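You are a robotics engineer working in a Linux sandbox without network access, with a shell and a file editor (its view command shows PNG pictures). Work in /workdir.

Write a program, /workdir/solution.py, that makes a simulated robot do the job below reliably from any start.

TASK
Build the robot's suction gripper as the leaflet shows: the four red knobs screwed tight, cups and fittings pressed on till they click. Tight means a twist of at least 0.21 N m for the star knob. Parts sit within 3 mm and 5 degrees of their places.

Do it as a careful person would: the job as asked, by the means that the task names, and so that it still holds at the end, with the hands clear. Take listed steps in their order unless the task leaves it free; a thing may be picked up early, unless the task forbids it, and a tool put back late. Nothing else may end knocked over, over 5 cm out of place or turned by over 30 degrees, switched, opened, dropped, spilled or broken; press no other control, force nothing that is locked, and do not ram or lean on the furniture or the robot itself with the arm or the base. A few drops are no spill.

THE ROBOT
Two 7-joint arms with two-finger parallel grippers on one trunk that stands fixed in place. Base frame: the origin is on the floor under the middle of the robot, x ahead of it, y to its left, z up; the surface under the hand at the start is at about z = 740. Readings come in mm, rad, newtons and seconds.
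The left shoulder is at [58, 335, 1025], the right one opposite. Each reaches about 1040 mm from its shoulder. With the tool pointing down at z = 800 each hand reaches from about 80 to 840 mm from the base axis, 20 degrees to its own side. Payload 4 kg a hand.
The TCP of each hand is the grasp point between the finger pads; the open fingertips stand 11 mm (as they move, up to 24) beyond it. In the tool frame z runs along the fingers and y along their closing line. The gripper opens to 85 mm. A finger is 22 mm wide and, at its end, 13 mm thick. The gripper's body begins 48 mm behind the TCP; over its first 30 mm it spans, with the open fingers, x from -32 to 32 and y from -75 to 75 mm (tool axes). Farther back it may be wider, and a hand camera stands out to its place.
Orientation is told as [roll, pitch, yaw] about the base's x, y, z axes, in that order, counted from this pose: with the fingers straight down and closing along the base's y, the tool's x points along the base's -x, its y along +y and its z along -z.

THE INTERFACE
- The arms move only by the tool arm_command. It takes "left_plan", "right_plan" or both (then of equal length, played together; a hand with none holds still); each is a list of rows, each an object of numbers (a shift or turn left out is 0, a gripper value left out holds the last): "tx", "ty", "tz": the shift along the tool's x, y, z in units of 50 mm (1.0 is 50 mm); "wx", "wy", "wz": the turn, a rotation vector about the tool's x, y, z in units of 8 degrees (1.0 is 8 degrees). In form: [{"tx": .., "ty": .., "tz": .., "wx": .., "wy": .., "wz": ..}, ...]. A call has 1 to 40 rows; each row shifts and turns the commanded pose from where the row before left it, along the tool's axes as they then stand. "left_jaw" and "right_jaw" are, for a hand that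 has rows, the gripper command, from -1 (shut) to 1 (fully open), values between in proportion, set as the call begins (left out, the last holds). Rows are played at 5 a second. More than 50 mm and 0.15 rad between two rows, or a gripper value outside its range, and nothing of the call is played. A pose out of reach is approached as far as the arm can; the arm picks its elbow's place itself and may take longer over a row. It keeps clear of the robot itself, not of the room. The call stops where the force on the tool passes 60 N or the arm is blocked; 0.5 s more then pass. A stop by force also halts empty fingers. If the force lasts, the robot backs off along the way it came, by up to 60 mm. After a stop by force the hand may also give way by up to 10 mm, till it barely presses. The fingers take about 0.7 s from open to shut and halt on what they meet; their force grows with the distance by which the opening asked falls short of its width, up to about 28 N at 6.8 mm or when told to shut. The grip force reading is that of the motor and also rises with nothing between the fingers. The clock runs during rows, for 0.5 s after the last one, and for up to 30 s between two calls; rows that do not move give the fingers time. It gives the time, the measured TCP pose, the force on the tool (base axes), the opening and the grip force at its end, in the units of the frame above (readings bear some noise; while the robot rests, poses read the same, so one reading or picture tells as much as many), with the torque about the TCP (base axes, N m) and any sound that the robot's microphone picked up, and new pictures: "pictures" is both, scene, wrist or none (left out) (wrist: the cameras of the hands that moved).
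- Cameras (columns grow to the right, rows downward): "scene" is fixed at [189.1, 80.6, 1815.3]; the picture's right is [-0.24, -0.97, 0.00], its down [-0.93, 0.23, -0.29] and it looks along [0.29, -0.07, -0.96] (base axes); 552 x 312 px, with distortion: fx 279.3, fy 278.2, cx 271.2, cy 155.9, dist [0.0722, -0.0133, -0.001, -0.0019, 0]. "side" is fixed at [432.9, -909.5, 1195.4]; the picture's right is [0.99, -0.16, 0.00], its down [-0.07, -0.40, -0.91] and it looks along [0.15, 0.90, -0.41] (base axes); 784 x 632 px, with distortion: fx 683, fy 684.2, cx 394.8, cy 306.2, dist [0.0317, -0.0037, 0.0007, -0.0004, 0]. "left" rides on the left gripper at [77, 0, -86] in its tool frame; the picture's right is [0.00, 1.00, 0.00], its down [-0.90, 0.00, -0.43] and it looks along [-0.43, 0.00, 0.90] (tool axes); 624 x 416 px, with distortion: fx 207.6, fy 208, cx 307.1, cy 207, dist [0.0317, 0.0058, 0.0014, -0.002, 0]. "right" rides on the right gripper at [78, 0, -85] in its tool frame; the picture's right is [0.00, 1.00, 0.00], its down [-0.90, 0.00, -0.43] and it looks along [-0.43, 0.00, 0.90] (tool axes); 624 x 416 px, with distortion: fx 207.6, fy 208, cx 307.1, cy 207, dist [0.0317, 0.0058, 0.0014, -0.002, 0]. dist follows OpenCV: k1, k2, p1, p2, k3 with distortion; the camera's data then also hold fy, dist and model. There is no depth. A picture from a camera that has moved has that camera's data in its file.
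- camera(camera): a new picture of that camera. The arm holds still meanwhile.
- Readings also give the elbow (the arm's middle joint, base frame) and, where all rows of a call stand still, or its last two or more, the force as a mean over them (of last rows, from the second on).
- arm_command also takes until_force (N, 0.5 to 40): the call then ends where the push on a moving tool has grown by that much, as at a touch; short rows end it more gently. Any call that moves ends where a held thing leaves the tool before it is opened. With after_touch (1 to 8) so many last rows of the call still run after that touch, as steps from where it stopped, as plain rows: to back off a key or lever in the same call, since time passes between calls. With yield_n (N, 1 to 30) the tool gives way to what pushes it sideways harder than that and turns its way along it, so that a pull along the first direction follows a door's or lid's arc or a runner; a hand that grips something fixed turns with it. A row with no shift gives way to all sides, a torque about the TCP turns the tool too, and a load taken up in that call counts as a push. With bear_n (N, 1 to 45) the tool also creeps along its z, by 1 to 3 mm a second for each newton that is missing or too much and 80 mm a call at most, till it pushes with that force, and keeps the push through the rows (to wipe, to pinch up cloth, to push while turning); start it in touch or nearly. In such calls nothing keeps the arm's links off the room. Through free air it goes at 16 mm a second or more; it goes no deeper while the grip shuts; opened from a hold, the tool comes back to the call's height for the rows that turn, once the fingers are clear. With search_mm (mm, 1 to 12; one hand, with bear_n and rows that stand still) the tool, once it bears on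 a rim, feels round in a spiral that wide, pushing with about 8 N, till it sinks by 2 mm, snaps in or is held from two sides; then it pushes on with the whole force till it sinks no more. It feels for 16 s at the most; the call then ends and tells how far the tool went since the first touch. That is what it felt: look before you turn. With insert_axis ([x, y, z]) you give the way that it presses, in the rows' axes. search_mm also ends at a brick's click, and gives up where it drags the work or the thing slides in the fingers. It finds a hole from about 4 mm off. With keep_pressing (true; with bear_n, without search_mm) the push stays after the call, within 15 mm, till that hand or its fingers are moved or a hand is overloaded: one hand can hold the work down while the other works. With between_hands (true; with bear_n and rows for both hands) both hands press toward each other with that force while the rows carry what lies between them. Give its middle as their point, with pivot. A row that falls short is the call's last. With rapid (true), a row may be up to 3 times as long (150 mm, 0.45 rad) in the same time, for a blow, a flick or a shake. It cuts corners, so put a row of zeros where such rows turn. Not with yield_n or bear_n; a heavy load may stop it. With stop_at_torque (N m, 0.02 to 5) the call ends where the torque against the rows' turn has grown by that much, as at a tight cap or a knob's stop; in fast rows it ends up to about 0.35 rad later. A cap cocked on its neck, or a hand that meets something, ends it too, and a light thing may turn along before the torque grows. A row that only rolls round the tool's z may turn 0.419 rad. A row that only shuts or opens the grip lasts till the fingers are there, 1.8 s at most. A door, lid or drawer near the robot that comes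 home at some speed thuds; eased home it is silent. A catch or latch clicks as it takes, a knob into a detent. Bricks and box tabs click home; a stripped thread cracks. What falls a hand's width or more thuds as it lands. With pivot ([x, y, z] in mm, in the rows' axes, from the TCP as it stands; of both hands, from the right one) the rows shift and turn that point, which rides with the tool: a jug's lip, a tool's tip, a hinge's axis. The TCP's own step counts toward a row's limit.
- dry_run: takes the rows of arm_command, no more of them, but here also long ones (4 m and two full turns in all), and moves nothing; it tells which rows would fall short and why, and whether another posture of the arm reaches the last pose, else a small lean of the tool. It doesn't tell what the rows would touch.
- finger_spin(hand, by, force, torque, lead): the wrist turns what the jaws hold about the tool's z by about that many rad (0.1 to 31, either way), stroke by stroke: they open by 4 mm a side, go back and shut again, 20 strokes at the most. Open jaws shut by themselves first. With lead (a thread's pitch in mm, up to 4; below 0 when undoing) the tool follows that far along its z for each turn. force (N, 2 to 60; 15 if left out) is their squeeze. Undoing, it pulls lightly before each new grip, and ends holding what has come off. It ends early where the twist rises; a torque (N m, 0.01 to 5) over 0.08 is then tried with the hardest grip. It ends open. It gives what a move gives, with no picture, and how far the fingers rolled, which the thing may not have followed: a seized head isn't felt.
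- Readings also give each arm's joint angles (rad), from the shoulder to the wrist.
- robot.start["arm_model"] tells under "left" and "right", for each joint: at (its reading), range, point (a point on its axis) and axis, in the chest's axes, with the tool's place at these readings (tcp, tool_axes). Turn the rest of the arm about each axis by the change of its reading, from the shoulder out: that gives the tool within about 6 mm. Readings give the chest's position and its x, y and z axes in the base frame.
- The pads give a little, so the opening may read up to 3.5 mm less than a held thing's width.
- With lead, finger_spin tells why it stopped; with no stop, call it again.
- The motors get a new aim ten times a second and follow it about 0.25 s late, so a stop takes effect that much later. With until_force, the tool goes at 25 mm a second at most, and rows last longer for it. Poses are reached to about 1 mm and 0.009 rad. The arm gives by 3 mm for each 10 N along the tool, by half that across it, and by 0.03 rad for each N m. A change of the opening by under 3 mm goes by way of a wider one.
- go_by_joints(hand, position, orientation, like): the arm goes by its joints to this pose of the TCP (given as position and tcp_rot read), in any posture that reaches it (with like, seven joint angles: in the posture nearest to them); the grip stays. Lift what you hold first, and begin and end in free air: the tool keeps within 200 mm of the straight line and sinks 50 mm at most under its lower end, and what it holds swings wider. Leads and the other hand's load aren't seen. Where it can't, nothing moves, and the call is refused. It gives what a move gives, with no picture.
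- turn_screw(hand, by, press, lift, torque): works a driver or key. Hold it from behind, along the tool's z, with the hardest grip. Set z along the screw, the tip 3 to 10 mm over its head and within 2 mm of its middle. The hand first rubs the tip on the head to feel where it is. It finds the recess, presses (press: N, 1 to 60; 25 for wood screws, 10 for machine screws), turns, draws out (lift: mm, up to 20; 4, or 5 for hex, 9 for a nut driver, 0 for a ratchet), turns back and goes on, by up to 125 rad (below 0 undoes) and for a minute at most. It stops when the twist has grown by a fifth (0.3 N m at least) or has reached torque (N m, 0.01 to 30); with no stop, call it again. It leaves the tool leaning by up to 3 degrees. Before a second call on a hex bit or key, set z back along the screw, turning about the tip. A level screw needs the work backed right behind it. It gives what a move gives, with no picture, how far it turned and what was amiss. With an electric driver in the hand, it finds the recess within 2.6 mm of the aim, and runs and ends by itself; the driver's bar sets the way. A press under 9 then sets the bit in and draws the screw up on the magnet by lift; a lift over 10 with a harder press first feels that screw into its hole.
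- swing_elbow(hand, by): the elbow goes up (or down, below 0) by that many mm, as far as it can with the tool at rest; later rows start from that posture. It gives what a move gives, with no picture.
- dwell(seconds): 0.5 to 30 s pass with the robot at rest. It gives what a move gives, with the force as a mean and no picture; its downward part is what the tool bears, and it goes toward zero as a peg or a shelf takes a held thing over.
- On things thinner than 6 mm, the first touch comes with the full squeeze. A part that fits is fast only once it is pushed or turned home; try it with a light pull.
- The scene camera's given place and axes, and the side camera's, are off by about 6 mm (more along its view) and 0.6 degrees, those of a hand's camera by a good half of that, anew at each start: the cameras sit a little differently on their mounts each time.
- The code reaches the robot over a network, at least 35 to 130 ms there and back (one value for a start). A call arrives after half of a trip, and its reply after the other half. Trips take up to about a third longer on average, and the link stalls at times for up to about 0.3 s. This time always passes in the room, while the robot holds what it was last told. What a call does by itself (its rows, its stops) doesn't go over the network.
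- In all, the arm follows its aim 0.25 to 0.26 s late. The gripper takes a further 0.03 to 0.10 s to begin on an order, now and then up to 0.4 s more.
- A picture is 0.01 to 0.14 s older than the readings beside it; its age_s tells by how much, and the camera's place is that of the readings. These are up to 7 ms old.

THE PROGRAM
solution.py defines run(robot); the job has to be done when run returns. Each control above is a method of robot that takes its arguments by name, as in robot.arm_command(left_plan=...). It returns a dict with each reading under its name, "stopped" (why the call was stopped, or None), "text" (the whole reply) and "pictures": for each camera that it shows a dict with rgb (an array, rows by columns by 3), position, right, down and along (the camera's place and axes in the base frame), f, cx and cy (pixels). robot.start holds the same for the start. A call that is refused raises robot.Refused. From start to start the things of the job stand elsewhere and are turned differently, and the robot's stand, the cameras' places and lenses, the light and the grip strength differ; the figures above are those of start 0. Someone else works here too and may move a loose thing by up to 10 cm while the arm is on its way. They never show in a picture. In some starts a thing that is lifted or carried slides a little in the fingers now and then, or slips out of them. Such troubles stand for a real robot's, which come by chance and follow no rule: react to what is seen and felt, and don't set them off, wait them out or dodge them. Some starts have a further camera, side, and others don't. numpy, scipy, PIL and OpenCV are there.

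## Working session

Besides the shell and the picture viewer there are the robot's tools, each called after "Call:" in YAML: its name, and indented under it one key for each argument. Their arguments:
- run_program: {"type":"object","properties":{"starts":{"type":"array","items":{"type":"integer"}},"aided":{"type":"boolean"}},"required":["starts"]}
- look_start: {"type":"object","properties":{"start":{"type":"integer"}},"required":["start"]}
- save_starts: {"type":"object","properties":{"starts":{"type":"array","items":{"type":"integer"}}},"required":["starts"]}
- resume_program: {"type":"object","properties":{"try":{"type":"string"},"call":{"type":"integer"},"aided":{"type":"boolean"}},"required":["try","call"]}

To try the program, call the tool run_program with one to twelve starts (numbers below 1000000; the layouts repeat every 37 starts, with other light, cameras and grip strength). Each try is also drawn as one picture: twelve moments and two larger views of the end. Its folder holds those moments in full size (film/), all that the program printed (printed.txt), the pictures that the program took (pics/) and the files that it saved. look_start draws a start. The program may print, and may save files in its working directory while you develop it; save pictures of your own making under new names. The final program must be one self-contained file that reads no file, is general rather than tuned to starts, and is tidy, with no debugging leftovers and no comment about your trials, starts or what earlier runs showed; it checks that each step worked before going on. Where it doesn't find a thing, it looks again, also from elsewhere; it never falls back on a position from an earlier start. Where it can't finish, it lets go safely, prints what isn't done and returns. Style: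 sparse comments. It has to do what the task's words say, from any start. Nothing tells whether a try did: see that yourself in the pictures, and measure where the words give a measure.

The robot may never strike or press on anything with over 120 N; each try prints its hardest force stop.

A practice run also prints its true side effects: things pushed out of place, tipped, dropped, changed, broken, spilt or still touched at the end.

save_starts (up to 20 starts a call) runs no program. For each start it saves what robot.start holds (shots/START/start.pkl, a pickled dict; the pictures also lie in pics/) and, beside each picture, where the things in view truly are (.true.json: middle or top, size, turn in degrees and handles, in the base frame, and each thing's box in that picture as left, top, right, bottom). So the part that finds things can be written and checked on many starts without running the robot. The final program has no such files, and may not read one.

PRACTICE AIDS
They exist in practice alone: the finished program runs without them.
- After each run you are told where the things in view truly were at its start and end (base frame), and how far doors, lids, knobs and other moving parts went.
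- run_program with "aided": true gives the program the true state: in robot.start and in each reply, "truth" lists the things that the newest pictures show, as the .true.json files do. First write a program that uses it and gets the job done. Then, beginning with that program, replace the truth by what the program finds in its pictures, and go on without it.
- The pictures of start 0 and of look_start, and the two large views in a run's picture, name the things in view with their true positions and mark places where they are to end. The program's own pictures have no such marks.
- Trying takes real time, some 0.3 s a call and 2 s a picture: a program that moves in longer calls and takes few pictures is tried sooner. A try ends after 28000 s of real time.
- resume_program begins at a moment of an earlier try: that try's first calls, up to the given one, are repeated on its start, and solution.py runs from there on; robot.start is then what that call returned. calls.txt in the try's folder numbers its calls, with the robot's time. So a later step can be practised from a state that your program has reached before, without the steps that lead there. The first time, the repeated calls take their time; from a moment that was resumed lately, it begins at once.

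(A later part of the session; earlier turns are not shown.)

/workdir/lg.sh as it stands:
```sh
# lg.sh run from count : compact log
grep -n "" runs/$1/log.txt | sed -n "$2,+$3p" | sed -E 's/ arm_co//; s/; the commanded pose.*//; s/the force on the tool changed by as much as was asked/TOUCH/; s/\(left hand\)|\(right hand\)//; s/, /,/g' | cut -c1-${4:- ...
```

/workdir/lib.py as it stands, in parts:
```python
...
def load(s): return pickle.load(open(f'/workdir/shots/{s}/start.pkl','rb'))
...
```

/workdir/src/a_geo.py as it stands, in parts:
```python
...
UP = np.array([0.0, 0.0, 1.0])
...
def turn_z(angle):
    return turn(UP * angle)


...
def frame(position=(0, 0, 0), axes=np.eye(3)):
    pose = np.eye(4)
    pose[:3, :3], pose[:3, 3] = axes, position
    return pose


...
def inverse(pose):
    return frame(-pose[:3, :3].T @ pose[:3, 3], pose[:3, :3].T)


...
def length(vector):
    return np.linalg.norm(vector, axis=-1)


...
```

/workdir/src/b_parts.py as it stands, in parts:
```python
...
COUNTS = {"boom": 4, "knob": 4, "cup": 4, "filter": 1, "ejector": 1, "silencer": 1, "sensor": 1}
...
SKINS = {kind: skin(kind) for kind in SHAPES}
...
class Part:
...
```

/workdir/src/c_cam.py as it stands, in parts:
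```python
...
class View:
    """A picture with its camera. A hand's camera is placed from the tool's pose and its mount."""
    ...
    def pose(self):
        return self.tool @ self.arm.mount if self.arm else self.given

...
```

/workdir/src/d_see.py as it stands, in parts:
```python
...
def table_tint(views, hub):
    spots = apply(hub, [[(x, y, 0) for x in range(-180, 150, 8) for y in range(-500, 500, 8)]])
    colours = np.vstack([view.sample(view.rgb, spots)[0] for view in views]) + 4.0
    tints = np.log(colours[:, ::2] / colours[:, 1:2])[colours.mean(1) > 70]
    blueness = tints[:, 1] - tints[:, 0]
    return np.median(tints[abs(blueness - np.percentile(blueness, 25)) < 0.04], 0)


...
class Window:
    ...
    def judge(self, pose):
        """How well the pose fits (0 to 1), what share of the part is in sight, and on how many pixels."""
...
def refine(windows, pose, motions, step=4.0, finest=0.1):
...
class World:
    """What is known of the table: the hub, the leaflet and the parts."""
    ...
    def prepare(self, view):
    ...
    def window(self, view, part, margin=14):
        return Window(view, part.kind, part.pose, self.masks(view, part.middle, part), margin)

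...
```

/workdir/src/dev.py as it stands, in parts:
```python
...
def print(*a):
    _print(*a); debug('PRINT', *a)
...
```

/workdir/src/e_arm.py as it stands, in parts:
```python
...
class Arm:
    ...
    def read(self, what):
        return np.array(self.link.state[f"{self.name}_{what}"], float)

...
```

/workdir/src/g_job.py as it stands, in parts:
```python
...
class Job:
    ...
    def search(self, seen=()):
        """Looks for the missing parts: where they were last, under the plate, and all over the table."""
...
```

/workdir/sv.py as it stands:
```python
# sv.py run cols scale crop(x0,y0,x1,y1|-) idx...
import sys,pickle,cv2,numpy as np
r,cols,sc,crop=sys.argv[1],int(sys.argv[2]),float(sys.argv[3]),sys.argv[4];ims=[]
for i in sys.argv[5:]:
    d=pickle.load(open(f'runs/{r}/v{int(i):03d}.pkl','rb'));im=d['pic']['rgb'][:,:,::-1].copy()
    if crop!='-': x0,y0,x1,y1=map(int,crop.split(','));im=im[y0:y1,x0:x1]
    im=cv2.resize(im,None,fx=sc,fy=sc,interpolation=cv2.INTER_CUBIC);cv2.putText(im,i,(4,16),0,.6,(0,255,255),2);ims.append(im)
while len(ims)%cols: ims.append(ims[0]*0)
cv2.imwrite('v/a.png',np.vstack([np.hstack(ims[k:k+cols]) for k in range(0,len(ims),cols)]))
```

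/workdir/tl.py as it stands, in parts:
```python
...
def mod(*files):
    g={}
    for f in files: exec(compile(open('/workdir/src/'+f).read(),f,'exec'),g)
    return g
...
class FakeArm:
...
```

```bash
cd /workdir; sh lg.sh 018_start24 1 130 230 | cut -c1-230
```

```text
1:7.2 r n23 {} p[321.9,-561.4,1060.2] r[-0.002,-0.002,-2.716] F[0.2,-1.0,-0.5] Tz-0.01 w85.2 j[-0.4,0.1,0.3,1.7,-0.0,1.3,1.2] v0
2:8.0 l n1 {} p[476.2,263.1,1050.5] r[-0.002,-0.002,0.002] F[0.5,0.3,0.0] Tz0.04 w85.3 j[2.4,-0.8,1.4,1.5,0.8,1.7,2.2] v0
3:12.4 l n19 {'left_jaw': 1.0} p[453.4,44.9,1041.1] r[0.002,0.002,2.4] F[-0.3,0.0,1.1] Tz0.0 w85.3 j[3.1,-0.8,1.8,1.3,0.7,1.6,-0.5] v0
4:13.4 l n2 {'pictures': 'wrist'} p[453.4,45.3,1041.1] r[0.002,0.0,2.398] F[0.7,0.0,-0.4] Tz0.01 w85.3 j[3.1,-0.8,1.8,1.3,0.7,1.6,-0.4] v0
5:17.6 l n18 {'left_jaw': 1.0} p[399.4,89.7,940.2] r[-0.002,0.0,0.094] F[-0.3,-0.9,-0.2] Tz0.05 w85.3 j[2.9,-1.1,1.3,1.8,1.1,1.7,1.4] v1
6:18.6 l n2 {'pictures': 'wrist'} p[399.5,89.6,940.6] r[-0.002,0.0,0.098] F[0.3,-0.2,0.5] Tz-0.05 w85.3 j[2.9,-1.1,1.3,1.8,1.1,1.7,1.4] v1
7:21.8 l n12 {'left_jaw': 1.0} p[404.3,115.1,889.0] r[0.0,-0.002,1.597] F[-0.5,0.6,-0.4] Tz-0.04 w85.3 j[2.8,-0.9,1.7,1.9,1.0,1.3,0.1] v2
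8:22.8 l n2 {'pictures': 'wrist'} p[404.0,114.5,888.8] r[0.0,0.0,1.595] F[-0.4,-0.4,0.3] Tz0.0 w85.3 j[2.8,-0.9,1.7,1.9,1.0,1.3,0.1] v2
9:26.0 l n13 {'left_jaw': 1.0} p[410.6,89.1,938.5] r[0.0,-0.003,-3.086] F[0.6,0.3,0.8] Tz-0.02 w85.3 j[3.0,-0.6,2.0,1.8,0.6,1.2,-1.2] v3
10:27.0 l n2 {'pictures': 'wrist'} p[410.4,89.4,938.2] r[0.0,-0.001,-3.086] F[1.1,-0.1,0.0] Tz-0.02 w85.3 j[3.0,-0.6,2.0,1.8,0.6,1.2,-1.2] v3
11:30.0 l n12 {'left_jaw': 1.0} p[403.8,66.5,888.9] r[-0.001,-0.002,-1.592] F[0.9,-0.3,-0.2] Tz0.01 w85.3 j[3.1,-0.7,2.0,1.8,0.7,1.1,-2.8] v4
12:31.0 l n2 {'pictures': 'wrist'} p[403.7,66.6,888.9] r[-0.002,-0.002,-1.59] F[0.4,0.2,-0.6] Tz-0.01 w85.3 j[3.1,-0.7,2.0,1.8,0.7,1.1,-2.8] v4
13:36.0 l n21 {} p[322.8,562.6,1058.4] r[0.001,0.002,2.73] F[0.1,-0.7,0.3] Tz0.02 w85.3 j[1.6,-1.1,0.9,1.7,0.9,2.1,-0.1] v5
14:36.8 r n1 {} p[322.1,-560.6,1060.2] r[0.0,-0.003,-2.71] F[0.1,0.7,-0.3] Tz0.01 w85.2 j[-0.4,0.1,0.3,1.7,-0.0,1.3,1.2] v5
15:41.7 r n18 {'right_jaw': 1.0} p[439.1,146.0,1039.8] r[-0.004,0.0,-2.114] F[-0.2,0.6,-0.8] Tz-0.01 w85.2 j[0.8,0.8,-0.3,0.7,0.2,1.7,0.0] v5
16:43.5 r n2 {'pictures': 'wrist'} p[439.2,147.1,1038.5] r[-0.004,-0.002,-2.114] F[-0.1,0.4,0.2] Tz-0.03 w85.2 j[0.8,0.8,-0.3,0.7,0.2,1.7,0.0] v5
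17:47.7 r n18 {'right_jaw': 1.0} p[399.4,88.1,938.4] r[0.0,-0.002,0.192] F[0.0,0.4,-0.9] Tz-0.05 w85.2 j[0.5,0.8,-0.8,1.3,0.6,1.3,2.0] v6
18:48.6 r n2 {'pictures': 'wrist'} p[399.6,88.6,939.1] r[0.001,-0.004,0.188] F[-1.4,0.3,1.1] Tz0.01 w85.2 j[0.5,0.8,-0.8,1.3,0.6,1.3,2.0] v6
19:51.6 r n12 {'right_jaw': 1.0} p[410.8,66.7,889.0] r[0.0,0.002,-1.307] F[0.2,0.2,-0.7] Tz0.0 w85.2 j[0.6,0.7,-0.4,1.4,0.3,1.1,0.7] v7
20:52.6 r n2 {'pictures': 'wrist'} p[410.8,66.6,887.9] r[-0.002,0.002,-1.311] F[0.2,0.5,-0.4] Tz-0.01 w85.2 j[0.6,0.7,-0.4,1.4,0.3,1.1,0.7] v7
21:55.8 r n13 {'right_jaw': 1.0} p[411.3,91.6,938.1] r[-0.002,-0.002,-2.908] F[0.1,0.6,0.8] Tz-0.02 w85.2 j[0.8,0.7,-0.1,1.3,0.0,1.2,-0.7] v8
22:56.8 r n2 {'pictures': 'wrist'} p[411.6,91.4,938.3] r[-0.002,-0.002,-2.906] F[-0.2,0.7,-0.4] Tz0.03 w85.2 j[0.8,0.7,-0.1,1.3,0.0,1.2,-0.7] v8
23:59.8 r n12 {'right_jaw': 1.0} p[398.3,112.5,887.5] r[0.004,0.002,1.873] F[1.1,-0.4,1.1] Tz-0.01 w85.2 j[1.1,0.7,0.3,1.3,-0.2,1.1,-2.0] v9
24:60.8 r n2 {'pictures': 'wrist'} p[398.1,113.0,888.0] r[0.002,0.002,1.873] F[-0.1,-0.9,0.3] Tz0.0 w85.2 j[1.1,0.7,0.3,1.3,-0.2,1.1,-2.0] v9
25:69.8 r n27 {'right_jaw': 1.0} p[490.5,40.8,1042.3] r[0.002,-0.002,-1.566] F[0.1,0.2,0.1] Tz0.02 w85.2 j[0.6,0.7,-0.3,0.9,0.2,1.6,0.8] v10
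26:70.8 r n2 {'pictures': 'wrist'} p[490.2,40.9,1042.7] r[0.002,-0.002,-1.567] F[0.4,0.3,-0.4] Tz-0.01 w85.2 j[0.6,0.7,-0.3,0.9,0.2,1.6,0.8] v10
27:73.0 r n8 {'right_jaw': 1.0} p[492.5,-170.2,1045.3] r[0.003,0.002,-1.567] F[-0.1,-0.7,0.8] Tz0.01 w85.2 j[0.2,0.4,-0.3,1.4,0.1,1.4,1.1] v11
28:74.0 r n2 {'pictures': 'wrist'} p[492.7,-170.1,1045.1] r[0.002,-0.002,-1.567] F[0.0,1.1,0.0] Tz0.02 w85.2 j[0.2,0.4,-0.3,1.4,0.1,1.4,1.1] v11
29:76.2 r n8 {'right_jaw': 1.0} p[492.2,-379.4,1042.2] r[0.002,0.002,-1.568] F[0.6,-0.2,0.2] Tz-0.02 w85.2 j[-0.3,0.3,-0.2,1.5,0.1,1.3,1.6] v12
30:77.2 r n2 {'pictures': 'wrist'} p[492.4,-379.7,1042.4] r[0.002,-0.002,-1.567] F[-0.6,-0.4,0.0] Tz-0.02 w85.2 j[-0.2,0.3,-0.2,1.5,0.1,1.3,1.6] v12
31:80.1 r n11 {} p[322.2,-559.8,1058.1] r[0.0,0.0,-2.711] F[1.2,0.1,0.8] Tz-0.01 w85.2 j[-0.6,0.1,0.2,1.7,-0.0,1.3,1.2] v13
32:84.0 l n13 {'left_jaw': 1.0} p[490.2,161.1,1042.9] r[0.0,0.002,1.571] F[0.7,-0.2,1.1] Tz0.0 w85.3 j[2.8,-0.9,1.4,1.4,0.9,1.8,0.4] v13
33:85.8 l n2 {'pictures': 'wrist'} p[489.9,160.4,1042.8] r[0.0,0.002,1.571] F[0.2,0.2,-0.4] Tz0.01 w85.3 j[2.8,-0.9,1.4,1.4,0.9,1.8,0.4] v13
34:88.0 l n8 {'left_jaw': 1.0} p[490.5,370.0,1044.2] r[0.0,0.007,1.571] F[-0.1,0.2,-0.5] Tz0.0 w85.3 j[2.2,-0.9,1.4,1.5,0.9,1.8,0.8] v14
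35:88.9 l n2 {'pictures': 'wrist'} p[490.5,369.6,1044.1] r[0.0,0.002,1.571] F[-0.2,-1.0,-1.3] Tz-0.04 w85.3 j[2.2,-0.9,1.4,1.5,0.9,1.8,0.8] v14
36:91.9 l n8 {'left_jaw': 1.0} p[490.9,579.8,1042.1] r[0.0,0.002,1.571] F[0.0,0.0,0.4] Tz0.03 w85.3 j[1.9,-1.0,1.5,1.3,1.0,1.8,1.4] v15
37:93.6 l n2 {'pictures': 'wrist'} p[490.7,580.6,1040.6] r[0.0,0.003,1.571] F[0.1,-1.0,-0.5] Tz-0.03 w85.3 j[1.9,-1.0,1.5,1.3,1.0,1.8,1.4] v15
38:#### 94 step boom boom [-67.09 133.61   9.4 ] blocked 0
39:    | every row is in reach
40:116.5 l n19 {} p[363.9,249.8,834.0] r[-0.002,-0.201,-2.496] F[0.0,-0.7,-0.2] Tz0.0 w85.3 j[2.5,-0.7,2.2,2.1,0.5,0.8,-1.3] v16
41:#### 116 pick boom left cost 4.5 lean 11 [0. 0. 0.]
42:117.7 l n1 {'left_jaw': -0.15} p[363.8,249.8,834.0] r[0.0,-0.201,-2.496] F[0.7,1.1,0.3] Tz-0.03 w36.0 j[2.5,-0.7,2.2,2.1,0.5,0.8,-1.3] v16
43:118.7 l n2 {'pictures': 'wrist'} p[363.9,249.8,834.0] r[0.0,-0.201,-2.496] F[-0.1,0.2,-0.5] Tz0.01 w36.0 j[2.5,-0.7,2.2,2.1,0.5,0.8,-1.3] v16
44:119.9 l n1 {} p[362.6,248.2,818.6] r[0.0,-0.203,-2.505] F[-0.8,-0.8,-0.1] Tz0.0 w36.0 j[2.6,-0.7,2.2,2.2,0.6,0.8,-1.4] v17
45:122.5 l n5 {'until_force': 6} p[355.5,242.0,769.9] r[0.0,-0.203,-2.505] F[0.3,-0.3,-0.3] Tz0.03 w36.0 j[2.7,-0.8,2.4,2.2,0.7,0.6,-1.5] v17
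46:123.6 l n1 {'left_jaw': -1.0} p[355.4,242.0,770.0] r[0.0,-0.201,-2.505] F[-0.3,0.8,-0.2] Tz-0.05 w22.1 j[2.7,-0.8,2.4,2.2,0.7,0.6,-1.5] v17
47:124.6 l n2 {'pictures': 'wrist'} p[355.4,242.0,770.0] r[0.0,-0.201,-2.505] F[0.3,1.3,-0.1] Tz0.0 w22.1 j[2.7,-0.8,2.4,2.2,0.7,0.6,-1.5] v17
48:#### 125 in-hand boom match 0.88 [-0.18  0.    0.04] miss [ 0.57 -0.58 -2.01]
49:126.2 l n2 {'until_force': 8} p[355.4,242.9,790.0] r[0.0,-0.201,-2.505] F[-0.7,-0.1,-0.4] Tz-0.03 w22.1 j[2.6,-0.7,2.3,2.2,0.6,0.6,-1.4] v18
50:    | every row is in reach
51:128.9 l n10 {} p[499.1,189.8,868.6] r[0.004,-0.197,-2.354] F[-0.5,0.0,-0.5] Tz0.0 w22.1 j[2.8,-0.8,2.2,1.6,0.5,1.1,-1.4] v18
52:129.9 l n2 {'pictures': 'wrist'} p[498.9,189.9,868.7] r[0.002,-0.197,-2.354] F[1.2,0.3,-1.3] Tz-0.03 w22.1 j[2.8,-0.8,2.2,1.6,0.5,1.1,-1.4] v18
53:#### 130 slid boom 4549 0.0 [ 5.1  5.1 12.4 12.8 20.1 20.2]
54:#### 130 truth-in-hand (tool axes) [-0.37 -0.07  0.32]
55:131.2 l n2 {'until_force': 5} p[499.7,189.7,860.1] r[0.002,-0.197,-2.354] F[1.1,-0.6,-0.7] Tz0.02 w22.1 j[2.8,-0.8,2.3,1.6,0.5,1.1,-1.4] v19
56:131.9 l n1 {'until_force': 5} p[499.6,190.8,856.9] r[0.002,-0.197,-2.354] F[-0.7,0.6,-1.0] Tz-0.01 w22.1 j[2.8,-0.8,2.3,1.7,0.5,1.0,-1.4] v19
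57:132.7 l n1 {'until_force': 5} p[499.8,190.3,854.3] r[0.002,-0.197,-2.354] F[-0.1,0.4,-0.3] Tz-0.01 w22.1 j[2.8,-0.8,2.3,1.7,0.5,1.0,-1.4] v19
58:133.5 l n1 {} p[500.0,189.8,854.5] r[0.002,-0.197,-2.354] F[0.3,0.3,-0.9] Tz0.0 w22.1 j[2.8,-0.8,2.3,1.7,0.5,1.0,-1.4] v19
59:135.9 l n9 {'until_force': 5} p[499.6,190.2,830.3] r[0.002,-0.199,-2.354] F[0.2,-0.7,1.8] Tz0.01 w22.1 j[2.8,-0.9,2.3,1.7,0.5,1.0,-1.4] v19
60:#### 136 touch [-0.15  0.29  0.38] [ 0.2 -0.7  1.8]
61:137.3 l n1 {'left_jaw': -0.15} p[499.6,190.2,830.2] r[0.002,-0.199,-2.354] F[0.0,0.3,0.2] Tz-0.03 w36.1 j[2.8,-0.9,2.3,1.7,0.5,1.0,-1.4] v19
62:139.1 l n3 {'until_force': 8} p[504.1,194.4,857.9] r[0.004,-0.197,-2.354] F[-0.1,0.3,-0.4] Tz-0.02 w36.1 j[2.8,-0.8,2.2,1.6,0.5,1.1,-1.4] v19
63:139.8 l n1 {} p[507.0,197.9,881.9] r[0.004,-0.197,-2.354] F[-0.4,0.0,-0.6] Tz-0.01 w36.1 j[2.7,-0.8,2.2,1.6,0.5,1.1,-1.4] v19
64:#### 140 step boom boom [187.42 204.54   9.4 ] blocked 0
65:    | left hand would fall short: row 9,10 (row 9: joint 1 at its end (1 is at the shoulder); short by 29.0 mm and 0.105 rad; another posture of the arm reaches the last pose)
66:    | left hand would fall short: row 11,12 (row 11: joint 1 at its end (1 is at the shoulder); short by 28.0 mm and 0.105 rad; another posture of the arm reaches the last pose)
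67:    | left hand would fall short: row 13,14 (row 13: joint 1 at its end (1 is at the shoulder); short by 31.0 mm and 0.122 rad; another posture of the arm reaches the last pose)
68:#### 140 PRINT the arm cannot take any of the planned grips; trying again.
69:#### 140 step boom boom [-85.88 248.56   9.4 ] blocked 0
70:    | left hand would fall short: row 13,14 (row 13: joint 1 at its end (1 is at the shoulder); short by 27.0 mm and 0.017 rad; another posture of the arm reaches the last pose)
71:    | left hand would fall short: row 15,16 (row 15: joint 1 at its end (1 is at the shoulder); short by 24.0 mm and 0.017 rad; another posture of the arm reaches the last pose)
72:    | left hand would fall short: row 16,17 (row 16: joint 1 at its end (1 is at the shoulder); short by 26.0 mm and 0.017 rad; another posture of the arm reaches the last pose)
73:#### 140 PRINT the arm cannot take any of the planned grips; trying again.
74:#### 140 step boom boom [128.83 332.31   9.4 ] blocked 0
75:    | left hand would fall short: row 13,14 (row 13: joint 1 at its end (1 is at the shoulder); short by 27.0 mm and 0.14 rad; another posture of the arm reaches the last pose)
76:    | left hand would fall short: row 15,16 (row 15: joint 1 at its end (1 is at the shoulder); short by 26.0 mm and 0.14 rad; another posture of the arm reaches the last pose)
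77:    | left hand would fall short: row 16,17 (row 16: joint 1 at its end (1 is at the shoulder); short by 26.0 mm and 0.122 rad; another posture of the arm reaches the last pose)
78:#### 140 PRINT the arm cannot take any of the planned grips; trying again.
79:#### 140 step boom boom [187.42 204.54   9.4 ] blocked 0
80:    | left hand would fall short: row 9,10 (row 9: joint 1 at its end (1 is at the shoulder); short by 29.0 mm and 0.105 rad; another posture of the arm reaches the last pose)
81:    | left hand would fall short: row 11,12 (row 11: joint 1 at its end (1 is at the shoulder); short by 28.0 mm and 0.105 rad; another posture of the arm reaches the last pose)
82:    | left hand would fall short: row 13,14 (row 13: joint 1 at its end (1 is at the shoulder); short by 31.0 mm and 0.122 rad; another posture of the arm reaches the last pose)
83:#### 140 PRINT the arm cannot take any of the planned grips; trying again.
84:#### 140 step boom boom [-85.88 248.56   9.4 ] blocked 0
85:    | left hand would fall short: row 13,14 (row 13: joint 1 at its end (1 is at the shoulder); short by 27.0 mm and 0.017 rad; another posture of the arm reaches the last pose)
86:    | left hand would fall short: row 15,16 (row 15: joint 1 at its end (1 is at the shoulder); short by 24.0 mm and 0.017 rad; another posture of the arm reaches the last pose)
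87:    | left hand would fall short: row 16,17 (row 16: joint 1 at its end (1 is at the shoulder); short by 26.0 mm and 0.017 rad; another posture of the arm reaches the last pose)
88:#### 140 PRINT the arm cannot take any of the planned grips; trying again.
89:#### 140 step boom boom [128.83 332.31   9.4 ] blocked 0
90:    | left hand would fall short: row 13,14 (row 13: joint 1 at its end (1 is at the shoulder); short by 27.0 mm and 0.14 rad; another posture of the arm reaches the last pose)
91:    | left hand would fall short: row 15,16 (row 15: joint 1 at its end (1 is at the shoulder); short by 26.0 mm and 0.14 rad; another posture of the arm reaches the last pose)
92:    | left hand would fall short: row 16,17 (row 16: joint 1 at its end (1 is at the shoulder); short by 26.0 mm and 0.122 rad; another posture of the arm reaches the last pose)
93:#### 140 PRINT the arm cannot take any of the planned grips; trying again.
94:#### 140 step boom boom [187.42 204.54   9.4 ] blocked 0
95:    | left hand would fall short: row 9,10 (row 9: joint 1 at its end (1 is at the shoulder); short by 29.0 mm and 0.105 rad; another posture of the arm reaches the last pose)
96:    | left hand would fall short: row 11,12 (row 11: joint 1 at its end (1 is at the shoulder); short by 28.0 mm and 0.105 rad; another posture of the arm reaches the last pose)
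97:    | left hand would fall short: row 13,14 (row 13: joint 1 at its end (1 is at the shoulder); short by 31.0 mm and 0.122 rad; another posture of the arm reaches the last pose)
98:#### 140 PRINT the arm cannot take any of the planned grips; trying again.
99:#### 140 step boom boom [-85.88 248.56   9.4 ] blocked 0
100:    | left hand would fall short: row 13,14 (row 13: joint 1 at its end (1 is at the shoulder); short by 27.0 mm and 0.017 rad; another posture of the arm reaches the last pose)
101:    | left hand would fall short: row 15,16 (row 15: joint 1 at its end (1 is at the shoulder); short by 24.0 mm and 0.017 rad; another posture of the arm reaches the last pose)
102:    | left hand would fall short: row 16,17 (row 16: joint 1 at its end (1 is at the shoulder); short by 26.0 mm and 0.017 rad; another posture of the arm reaches the last pose)
103:#### 140 PRINT the arm cannot take any of the planned grips; trying again.
104:#### 140 step boom boom [128.83 332.31   9.4 ] blocked 0
105:    | left hand would fall short: row 13,14 (row 13: joint 1 at its end (1 is at the shoulder); short by 27.0 mm and 0.14 rad; another posture of the arm reaches the last pose)
106:    | left hand would fall short: row 15,16 (row 15: joint 1 at its end (1 is at the shoulder); short by 26.0 mm and 0.14 rad; another posture of the arm reaches the last pose)
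107:    | left hand would fall short: row 16,17 (row 16: joint 1 at its end (1 is at the shoulder); short by 26.0 mm and 0.122 rad; another posture of the arm reaches the last pose)
108:#### 140 PRINT the arm cannot take any of the planned grips; trying again.
109:#### 140 step boom boom [187.42 204.54   9.4 ] blocked 0
110:    | left hand would fall short: row 9,10 (row 9: joint 1 at its end (1 is at the shoulder); short by 29.0 mm and 0.105 rad; another posture of the arm reaches the last pose)
111:    | left hand would fall short: row 11,12 (row 11: joint 1 at its end (1 is at the shoulder); short by 28.0 mm and 0.105 rad; another posture of the arm reaches the last pose)
112:    | left hand would fall short: row 13,14 (row 13: joint 1 at its end (1 is at the shoulder); short by 31.0 mm and 0.122 rad; another posture of the arm reaches the last pose)
113:#### 140 PRINT the arm cannot take any of the planned grips; trying again.
114:#### 140 step boom boom [-85.88 248.56   9.4 ] blocked 0
115:    | left hand would fall short: row 13,14 (row 13: joint 1 at its end (1 is at the shoulder); short by 27.0 mm and 0.017 rad; another posture of the arm reaches the last pose)
116:    | left hand would fall short: row 15,16 (row 15: joint 1 at its end (1 is at the shoulder); short by 24.0 mm and 0.017 rad; another posture of the arm reaches the last pose)
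117:    | left hand would fall short: row 16,17 (row 16: joint 1 at its end (1 is at the shoulder); short by 26.0 mm and 0.017 rad; another posture of the arm reaches the last pose)
118:#### 140 PRINT the arm cannot take any of the planned grips; trying again.
119:#### 140 step boom boom [128.83 332.31   9.4 ] blocked 0
120:    | left hand would fall short: row 13,14 (row 13: joint 1 at its end (1 is at the shoulder); short by 27.0 mm and 0.14 rad; another posture of the arm reaches the last pose)
121:    | left hand would fall short: row 15,16 (row 15: joint 1 at its end (1 is at the shoulder); short by 26.0 mm and 0.14 rad; another posture of the arm reaches the last pose)
122:    | left hand would fall short: row 16,17 (row 16: joint 1 at its end (1 is at the shoulder); short by 26.0 mm and 0.122 rad; another posture of the arm reaches the last pose)
123:#### 140 PRINT the arm cannot take any of the planned grips; trying again.
124:#### 140 step boom boom [187.42 204.54   9.4 ] blocked 0
125:    | left hand would fall short: row 9,10 (row 9: joint 1 at its end (1 is at the shoulder); short by 29.0 mm and 0.105 rad; another posture of the arm reaches the last pose)
126:    | left hand would fall short: row 11,12 (row 11: joint 1 at its end (1 is at the shoulder); short by 28.0 mm and 0.105 rad; another posture of the arm reaches the last pose)
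127:    | left hand would fall short: row 13,14 (row 13: joint 1 at its end (1 is at the shoulder); short by 31.0 mm and 0.122 rad; another posture of the arm reaches the last pose)
128:#### 140 PRINT the arm cannot take any of the planned grips; trying again.
129:#### 140 step boom boom [-85.88 248.56   9.4 ] blocked 0
130:    | left hand would fall short: row 13,14 (row 13: joint 1 at its end (1 is at the shoulder); short by 27.0 mm and 0.017 rad; another posture of the arm reaches the last pose)
131:    | left hand would fall short: row 15,16 (row 15: joint 1 at its end (1 is at the shoulder); short by 24.0 mm and 0.017 rad; another posture of the arm reaches the last pose)
```

```bash
cd /workdir; cat tl.py; cat > q3.py <<'E'
from tl import *
import re
g=mod('a_geo.py','b_parts.py','c_cam.py','d_see.py');g['debug']=print;globals().update(g)
r=sys.argv[1]
def V(i):
    d=pickle.load(open(f'runs/{r}/v{i:03d}.pkl','rb'));v=View(d['pic'],FakeArm(d));return v,d
hub=pickle.load(open(f'runs/{r}/hub.pkl','rb'))
L=open(f'runs/{r}/log.txt').read().split('\n');pairs=[];last=None
for l in L:
    m=re.search(r' v(\d+)$',l)
    if m and 'pictures' in l: last=int(m.group(1))
    m=re.match(r'#### \d+ in-hand (\w+)',l)
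    if m: a=(last,m.group(1))
    if re.match(r'#### \d+ slid',l): pairs.append((a[1],a[0],last))
def kindof(n): return next((k for k in COUNTS if k in n),None)
tint={}
for arm in('left','right'):
    vs=[v for v,d in map(V,range(16)) if d['arm']==arm];tint[arm]=table_tint(vs,hub)
def world_for(v,d):
    w=World(hub);w.tints[v.arm]=tint[d['arm']]
    for t in d['truth']:
        k=kindof(t['name'])
        if k and 'centre' in t:
            top=SKINS[k][:,2].max();p=Part(k,frame(np.array(t['centre'])-UP*top/2,turn_z(np.radians(t.get('yaw',0)))));p.mounted=t['centre'][2]>800;w.parts.append(p)
    w.prepare(v);return w
for k,a,b in pairs:
    v,d=V(a);u,e=V(b);w=world_for(v,d);x=world_for(u,e)
    p=min([p for p in w.parts if p.kind==k],key=lambda p:length(p.middle-v.tool[:3,3]))
    q=min([p for p in x.parts if p.kind==k],key=lambda p:length(p.middle-u.tool[:3,3]))
    q.pose=u.tool@inverse(v.tool)@p.pose;out=[]
    for W,vw,pp in((w,v,p),(x,u,q)):
        win=W.window(vw,pp,12);_,pose=refine([win],pp.pose,np.array([[*vw.tool[:3,2],0,0,0]]),step=2,finest=.05)
        out+=[(pose[:3,3]-pp.pose[:3,3])@vw.tool[:3,2],*win.judge(pose)[::2]]
    print(k,a,b,np.round(out,2),'diff %.2f'%(out[3]-out[0]))
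E
python q3.py 018_start20
```

```text
import pickle,glob,json,sys,time
import numpy as np,cv2
def mod(*files):
    g={}
    for f in files: exec(compile(open('/workdir/src/'+f).read(),f,'exec'),g)
    return g
from lib import truth,load
HUB=pickle.load(open('/workdir/hubs_true.pkl','rb'))
class FakeArm:
    def __init__(s,d,mount=None): s.pose=d['tool'];s.opening=d['opening'];s.mount=d['mount'] if mount is None else mount;s.name=d['arm'];s.given_mount=d['given']
silencer 17 18 [ 1.19000e+00  7.60000e-01  1.41313e+03 -2.50000e-01  8.10000e-01
  1.24614e+03] diff -1.44
boom 21 22 [-9.40000e-01  8.80000e-01  5.23515e+03  2.00000e+00  8.30000e-01
  1.99782e+03] diff 2.94
boom 24 25 [-3.00000e-02  8.90000e-01  4.98025e+03  1.94000e+00  8.20000e-01
  1.96869e+03] diff 1.97
boom 27 28 [-2.50000e-01  9.30000e-01  6.79667e+03 -2.50000e-01  9.10000e-01
  2.70264e+03] diff -0.00
boom 30 31 [-1.25000e+00  9.30000e-01  4.44624e+03 -1.32000e+00  9.30000e-01
  2.62052e+03] diff -0.07
knob 33 34 [ 2.80000e-01  7.40000e-01  1.36136e+03 -5.60000e-01  9.70000e-01
  1.44224e+03] diff -0.84
knob 36 37 [6.00000e-01 9.60000e-01 1.50217e+03 1.59000e+00 8.40000e-01 1.48692e+03] diff 0.99
knob 36 38 [ 6.00000e-01  9.60000e-01  1.50217e+03 -1.30000e-01  9.80000e-01
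  1.50889e+03] diff -0.73
knob 41 42 [1.70000e-01 9.50000e-01 1.47599e+03 1.70000e-01 9.80000e-01 1.47599e+03] diff 0.00
knob 41 43 [1.70000e-01 9.50000e-01 1.47599e+03 6.00000e-02 9.80000e-01 1.47820e+03] diff -0.10
knob 48 49 [1.33000e+00 9.70000e-01 1.40022e+03 4.70000e-01 9.80000e-01 1.41013e+03] diff -0.86
knob 48 50 [1.33000e+00 9.70000e-01 1.40022e+03 4.70000e-01 9.80000e-01 1.41013e+03] diff -0.86
knob 55 56 [-2.70000e-01  9.80000e-01  1.53639e+03  1.54000e+00  8.40000e-01
  1.51072e+03] diff 1.81
knob 55 57 [-2.70000e-01  9.80000e-01  1.53639e+03 -1.00000e-01  9.80000e-01
  1.53364e+03] diff 0.17
knob 60 61 [3.70000e-01 9.60000e-01 1.41273e+03 6.70000e-01 9.80000e-01 1.40658e+03] diff 0.29
knob 60 62 [3.70000e-01 9.60000e-01 1.41273e+03 3.40000e-01 9.80000e-01 1.41131e+03] diff -0.03
knob 67 68 [4.00000e-01 9.80000e-01 1.41482e+03 5.00000e-01 9.90000e-01 1.41372e+03] diff 0.10
knob 67 69 [4.00000e-01 9.80000e-01 1.41482e+03 6.10000e-01 9.80000e-01 1.41048e+03] diff 0.22
knob 74 75 [-1.90000e-01  9.70000e-01  1.54630e+03  1.41000e+00  8.30000e-01
  1.52191e+03] diff 1.59
knob 74 76 [-1.9000e-01  9.7000e-01  1.5463e+03 -1.9000e-01  9.8000e-01  1.5463e+03] diff 0.00
knob 79 80 [-2.90000e-01  9.50000e-01  1.39536e+03 -2.80000e-01  9.80000e-01
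  1.39536e+03] diff 0.01
knob 79 81 [-2.90000e-01  9.50000e-01  1.39536e+03 -2.90000e-01  9.80000e-01
  1.39536e+03] diff 0.00
knob 89 90 [1.60000e-01 9.60000e-01 1.53815e+03 1.00000e+00 8.40000e-01 1.52841e+03] diff 0.84
knob 89 91 [ 1.60000e-01  9.60000e-01  1.53815e+03 -5.60000e-01  9.80000e-01
  1.54613e+03] diff -0.72
knob 94 95 [5.00000e-01 9.70000e-01 1.43322e+03 5.00000e-01 9.90000e-01 1.43322e+03] diff -0.00
knob 103 104 [1.30000e-01 9.70000e-01 1.54805e+03 1.98000e+00 7.50000e-01 1.52047e+03] diff 1.85
knob 103 105 [1.30000e-01 9.70000e-01 1.54805e+03 1.40000e-01 9.50000e-01 1.54805e+03] diff 0.01
knob 108 109 [-2.20000e-01  9.80000e-01  1.56659e+03  1.50000e+00  7.90000e-01
  1.54393e+03] diff 1.72
knob 127 128 [-4.40000e-01  9.40000e-01  1.31147e+03 -7.70000e-01  9.10000e-01
  1.31401e+03] diff -0.33
knob 133 134 [8.70000e-01 9.50000e-01 1.42287e+03 8.70000e-01 9.80000e-01 1.42287e+03] diff -0.00
cup 136 137 [-5.30000e-01  9.70000e-01  3.22223e+03 -5.60000e-01  9.80000e-01
  3.22223e+03] diff -0.03
cup 136 138 [-5.30000e-01  9.70000e-01  3.22223e+03 -5.60000e-01  9.70000e-01
  3.22223e+03] diff -0.03
cup 141 142 [5.90000e-01 9.80000e-01 3.18012e+03 2.50000e-01 9.80000e-01 3.19376e+03] diff -0.34
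cup 144 145 [2.20000e-01 9.80000e-01 3.54917e+03 1.60000e-01 9.80000e-01 3.54805e+03] diff -0.06
cup 147 148 [-4.40000e-01  9.80000e-01  3.33764e+03 -4.70000e-01  9.80000e-01
  3.33866e+03] diff -0.03
cup 150 151 [-1.90000e-01  9.70000e-01  3.44304e+03 -4.40000e-01  9.70000e-01
  3.46163e+03] diff -0.25
filter 153 154 [-2.20000e-01  8.00000e-01  3.28406e+03 -4.40000e-01  9.10000e-01
  5.99860e+02] diff -0.22
ejector 156 157 [-2.90000e-01  8.90000e-01  4.96111e+03 -2.50000e-01  9.30000e-01
  4.73665e+03] diff 0.04
silencer 159 160 [1.6100e+00 7.3000e-01 1.2129e+03 4.0000e+00 0.0000e+00 0.0000e+00] diff 2.39
sensor 162 163 [  1.09   0.95 932.63   1.03   0.96 933.59] diff -0.06
```

```bash
cd /workdir; python sv.py 018_start20 4 3 250,130,370,260 55 56 57 61; cat > q4.py <<'E'
exec(open('q3.py').read().split('for k,a,b in pairs')[0])
ims=[]
for i in (55,56,57,61):
    v,d=V(i);world_for(v,d);m=v.maps['red'][130:260,250:370];ims.append(cv2.resize(m*255,None,fx=3,fy=3).astype(np.uint8))
a=cv2.imread('v/a.png');cv2.imwrite('v/a.png',np.vstack([a,cv2.cvtColor(np.hstack(ims),cv2.COLOR_GRAY2BGR)]))
E
python q4.py 018_start20
```

```text
(no output)
```

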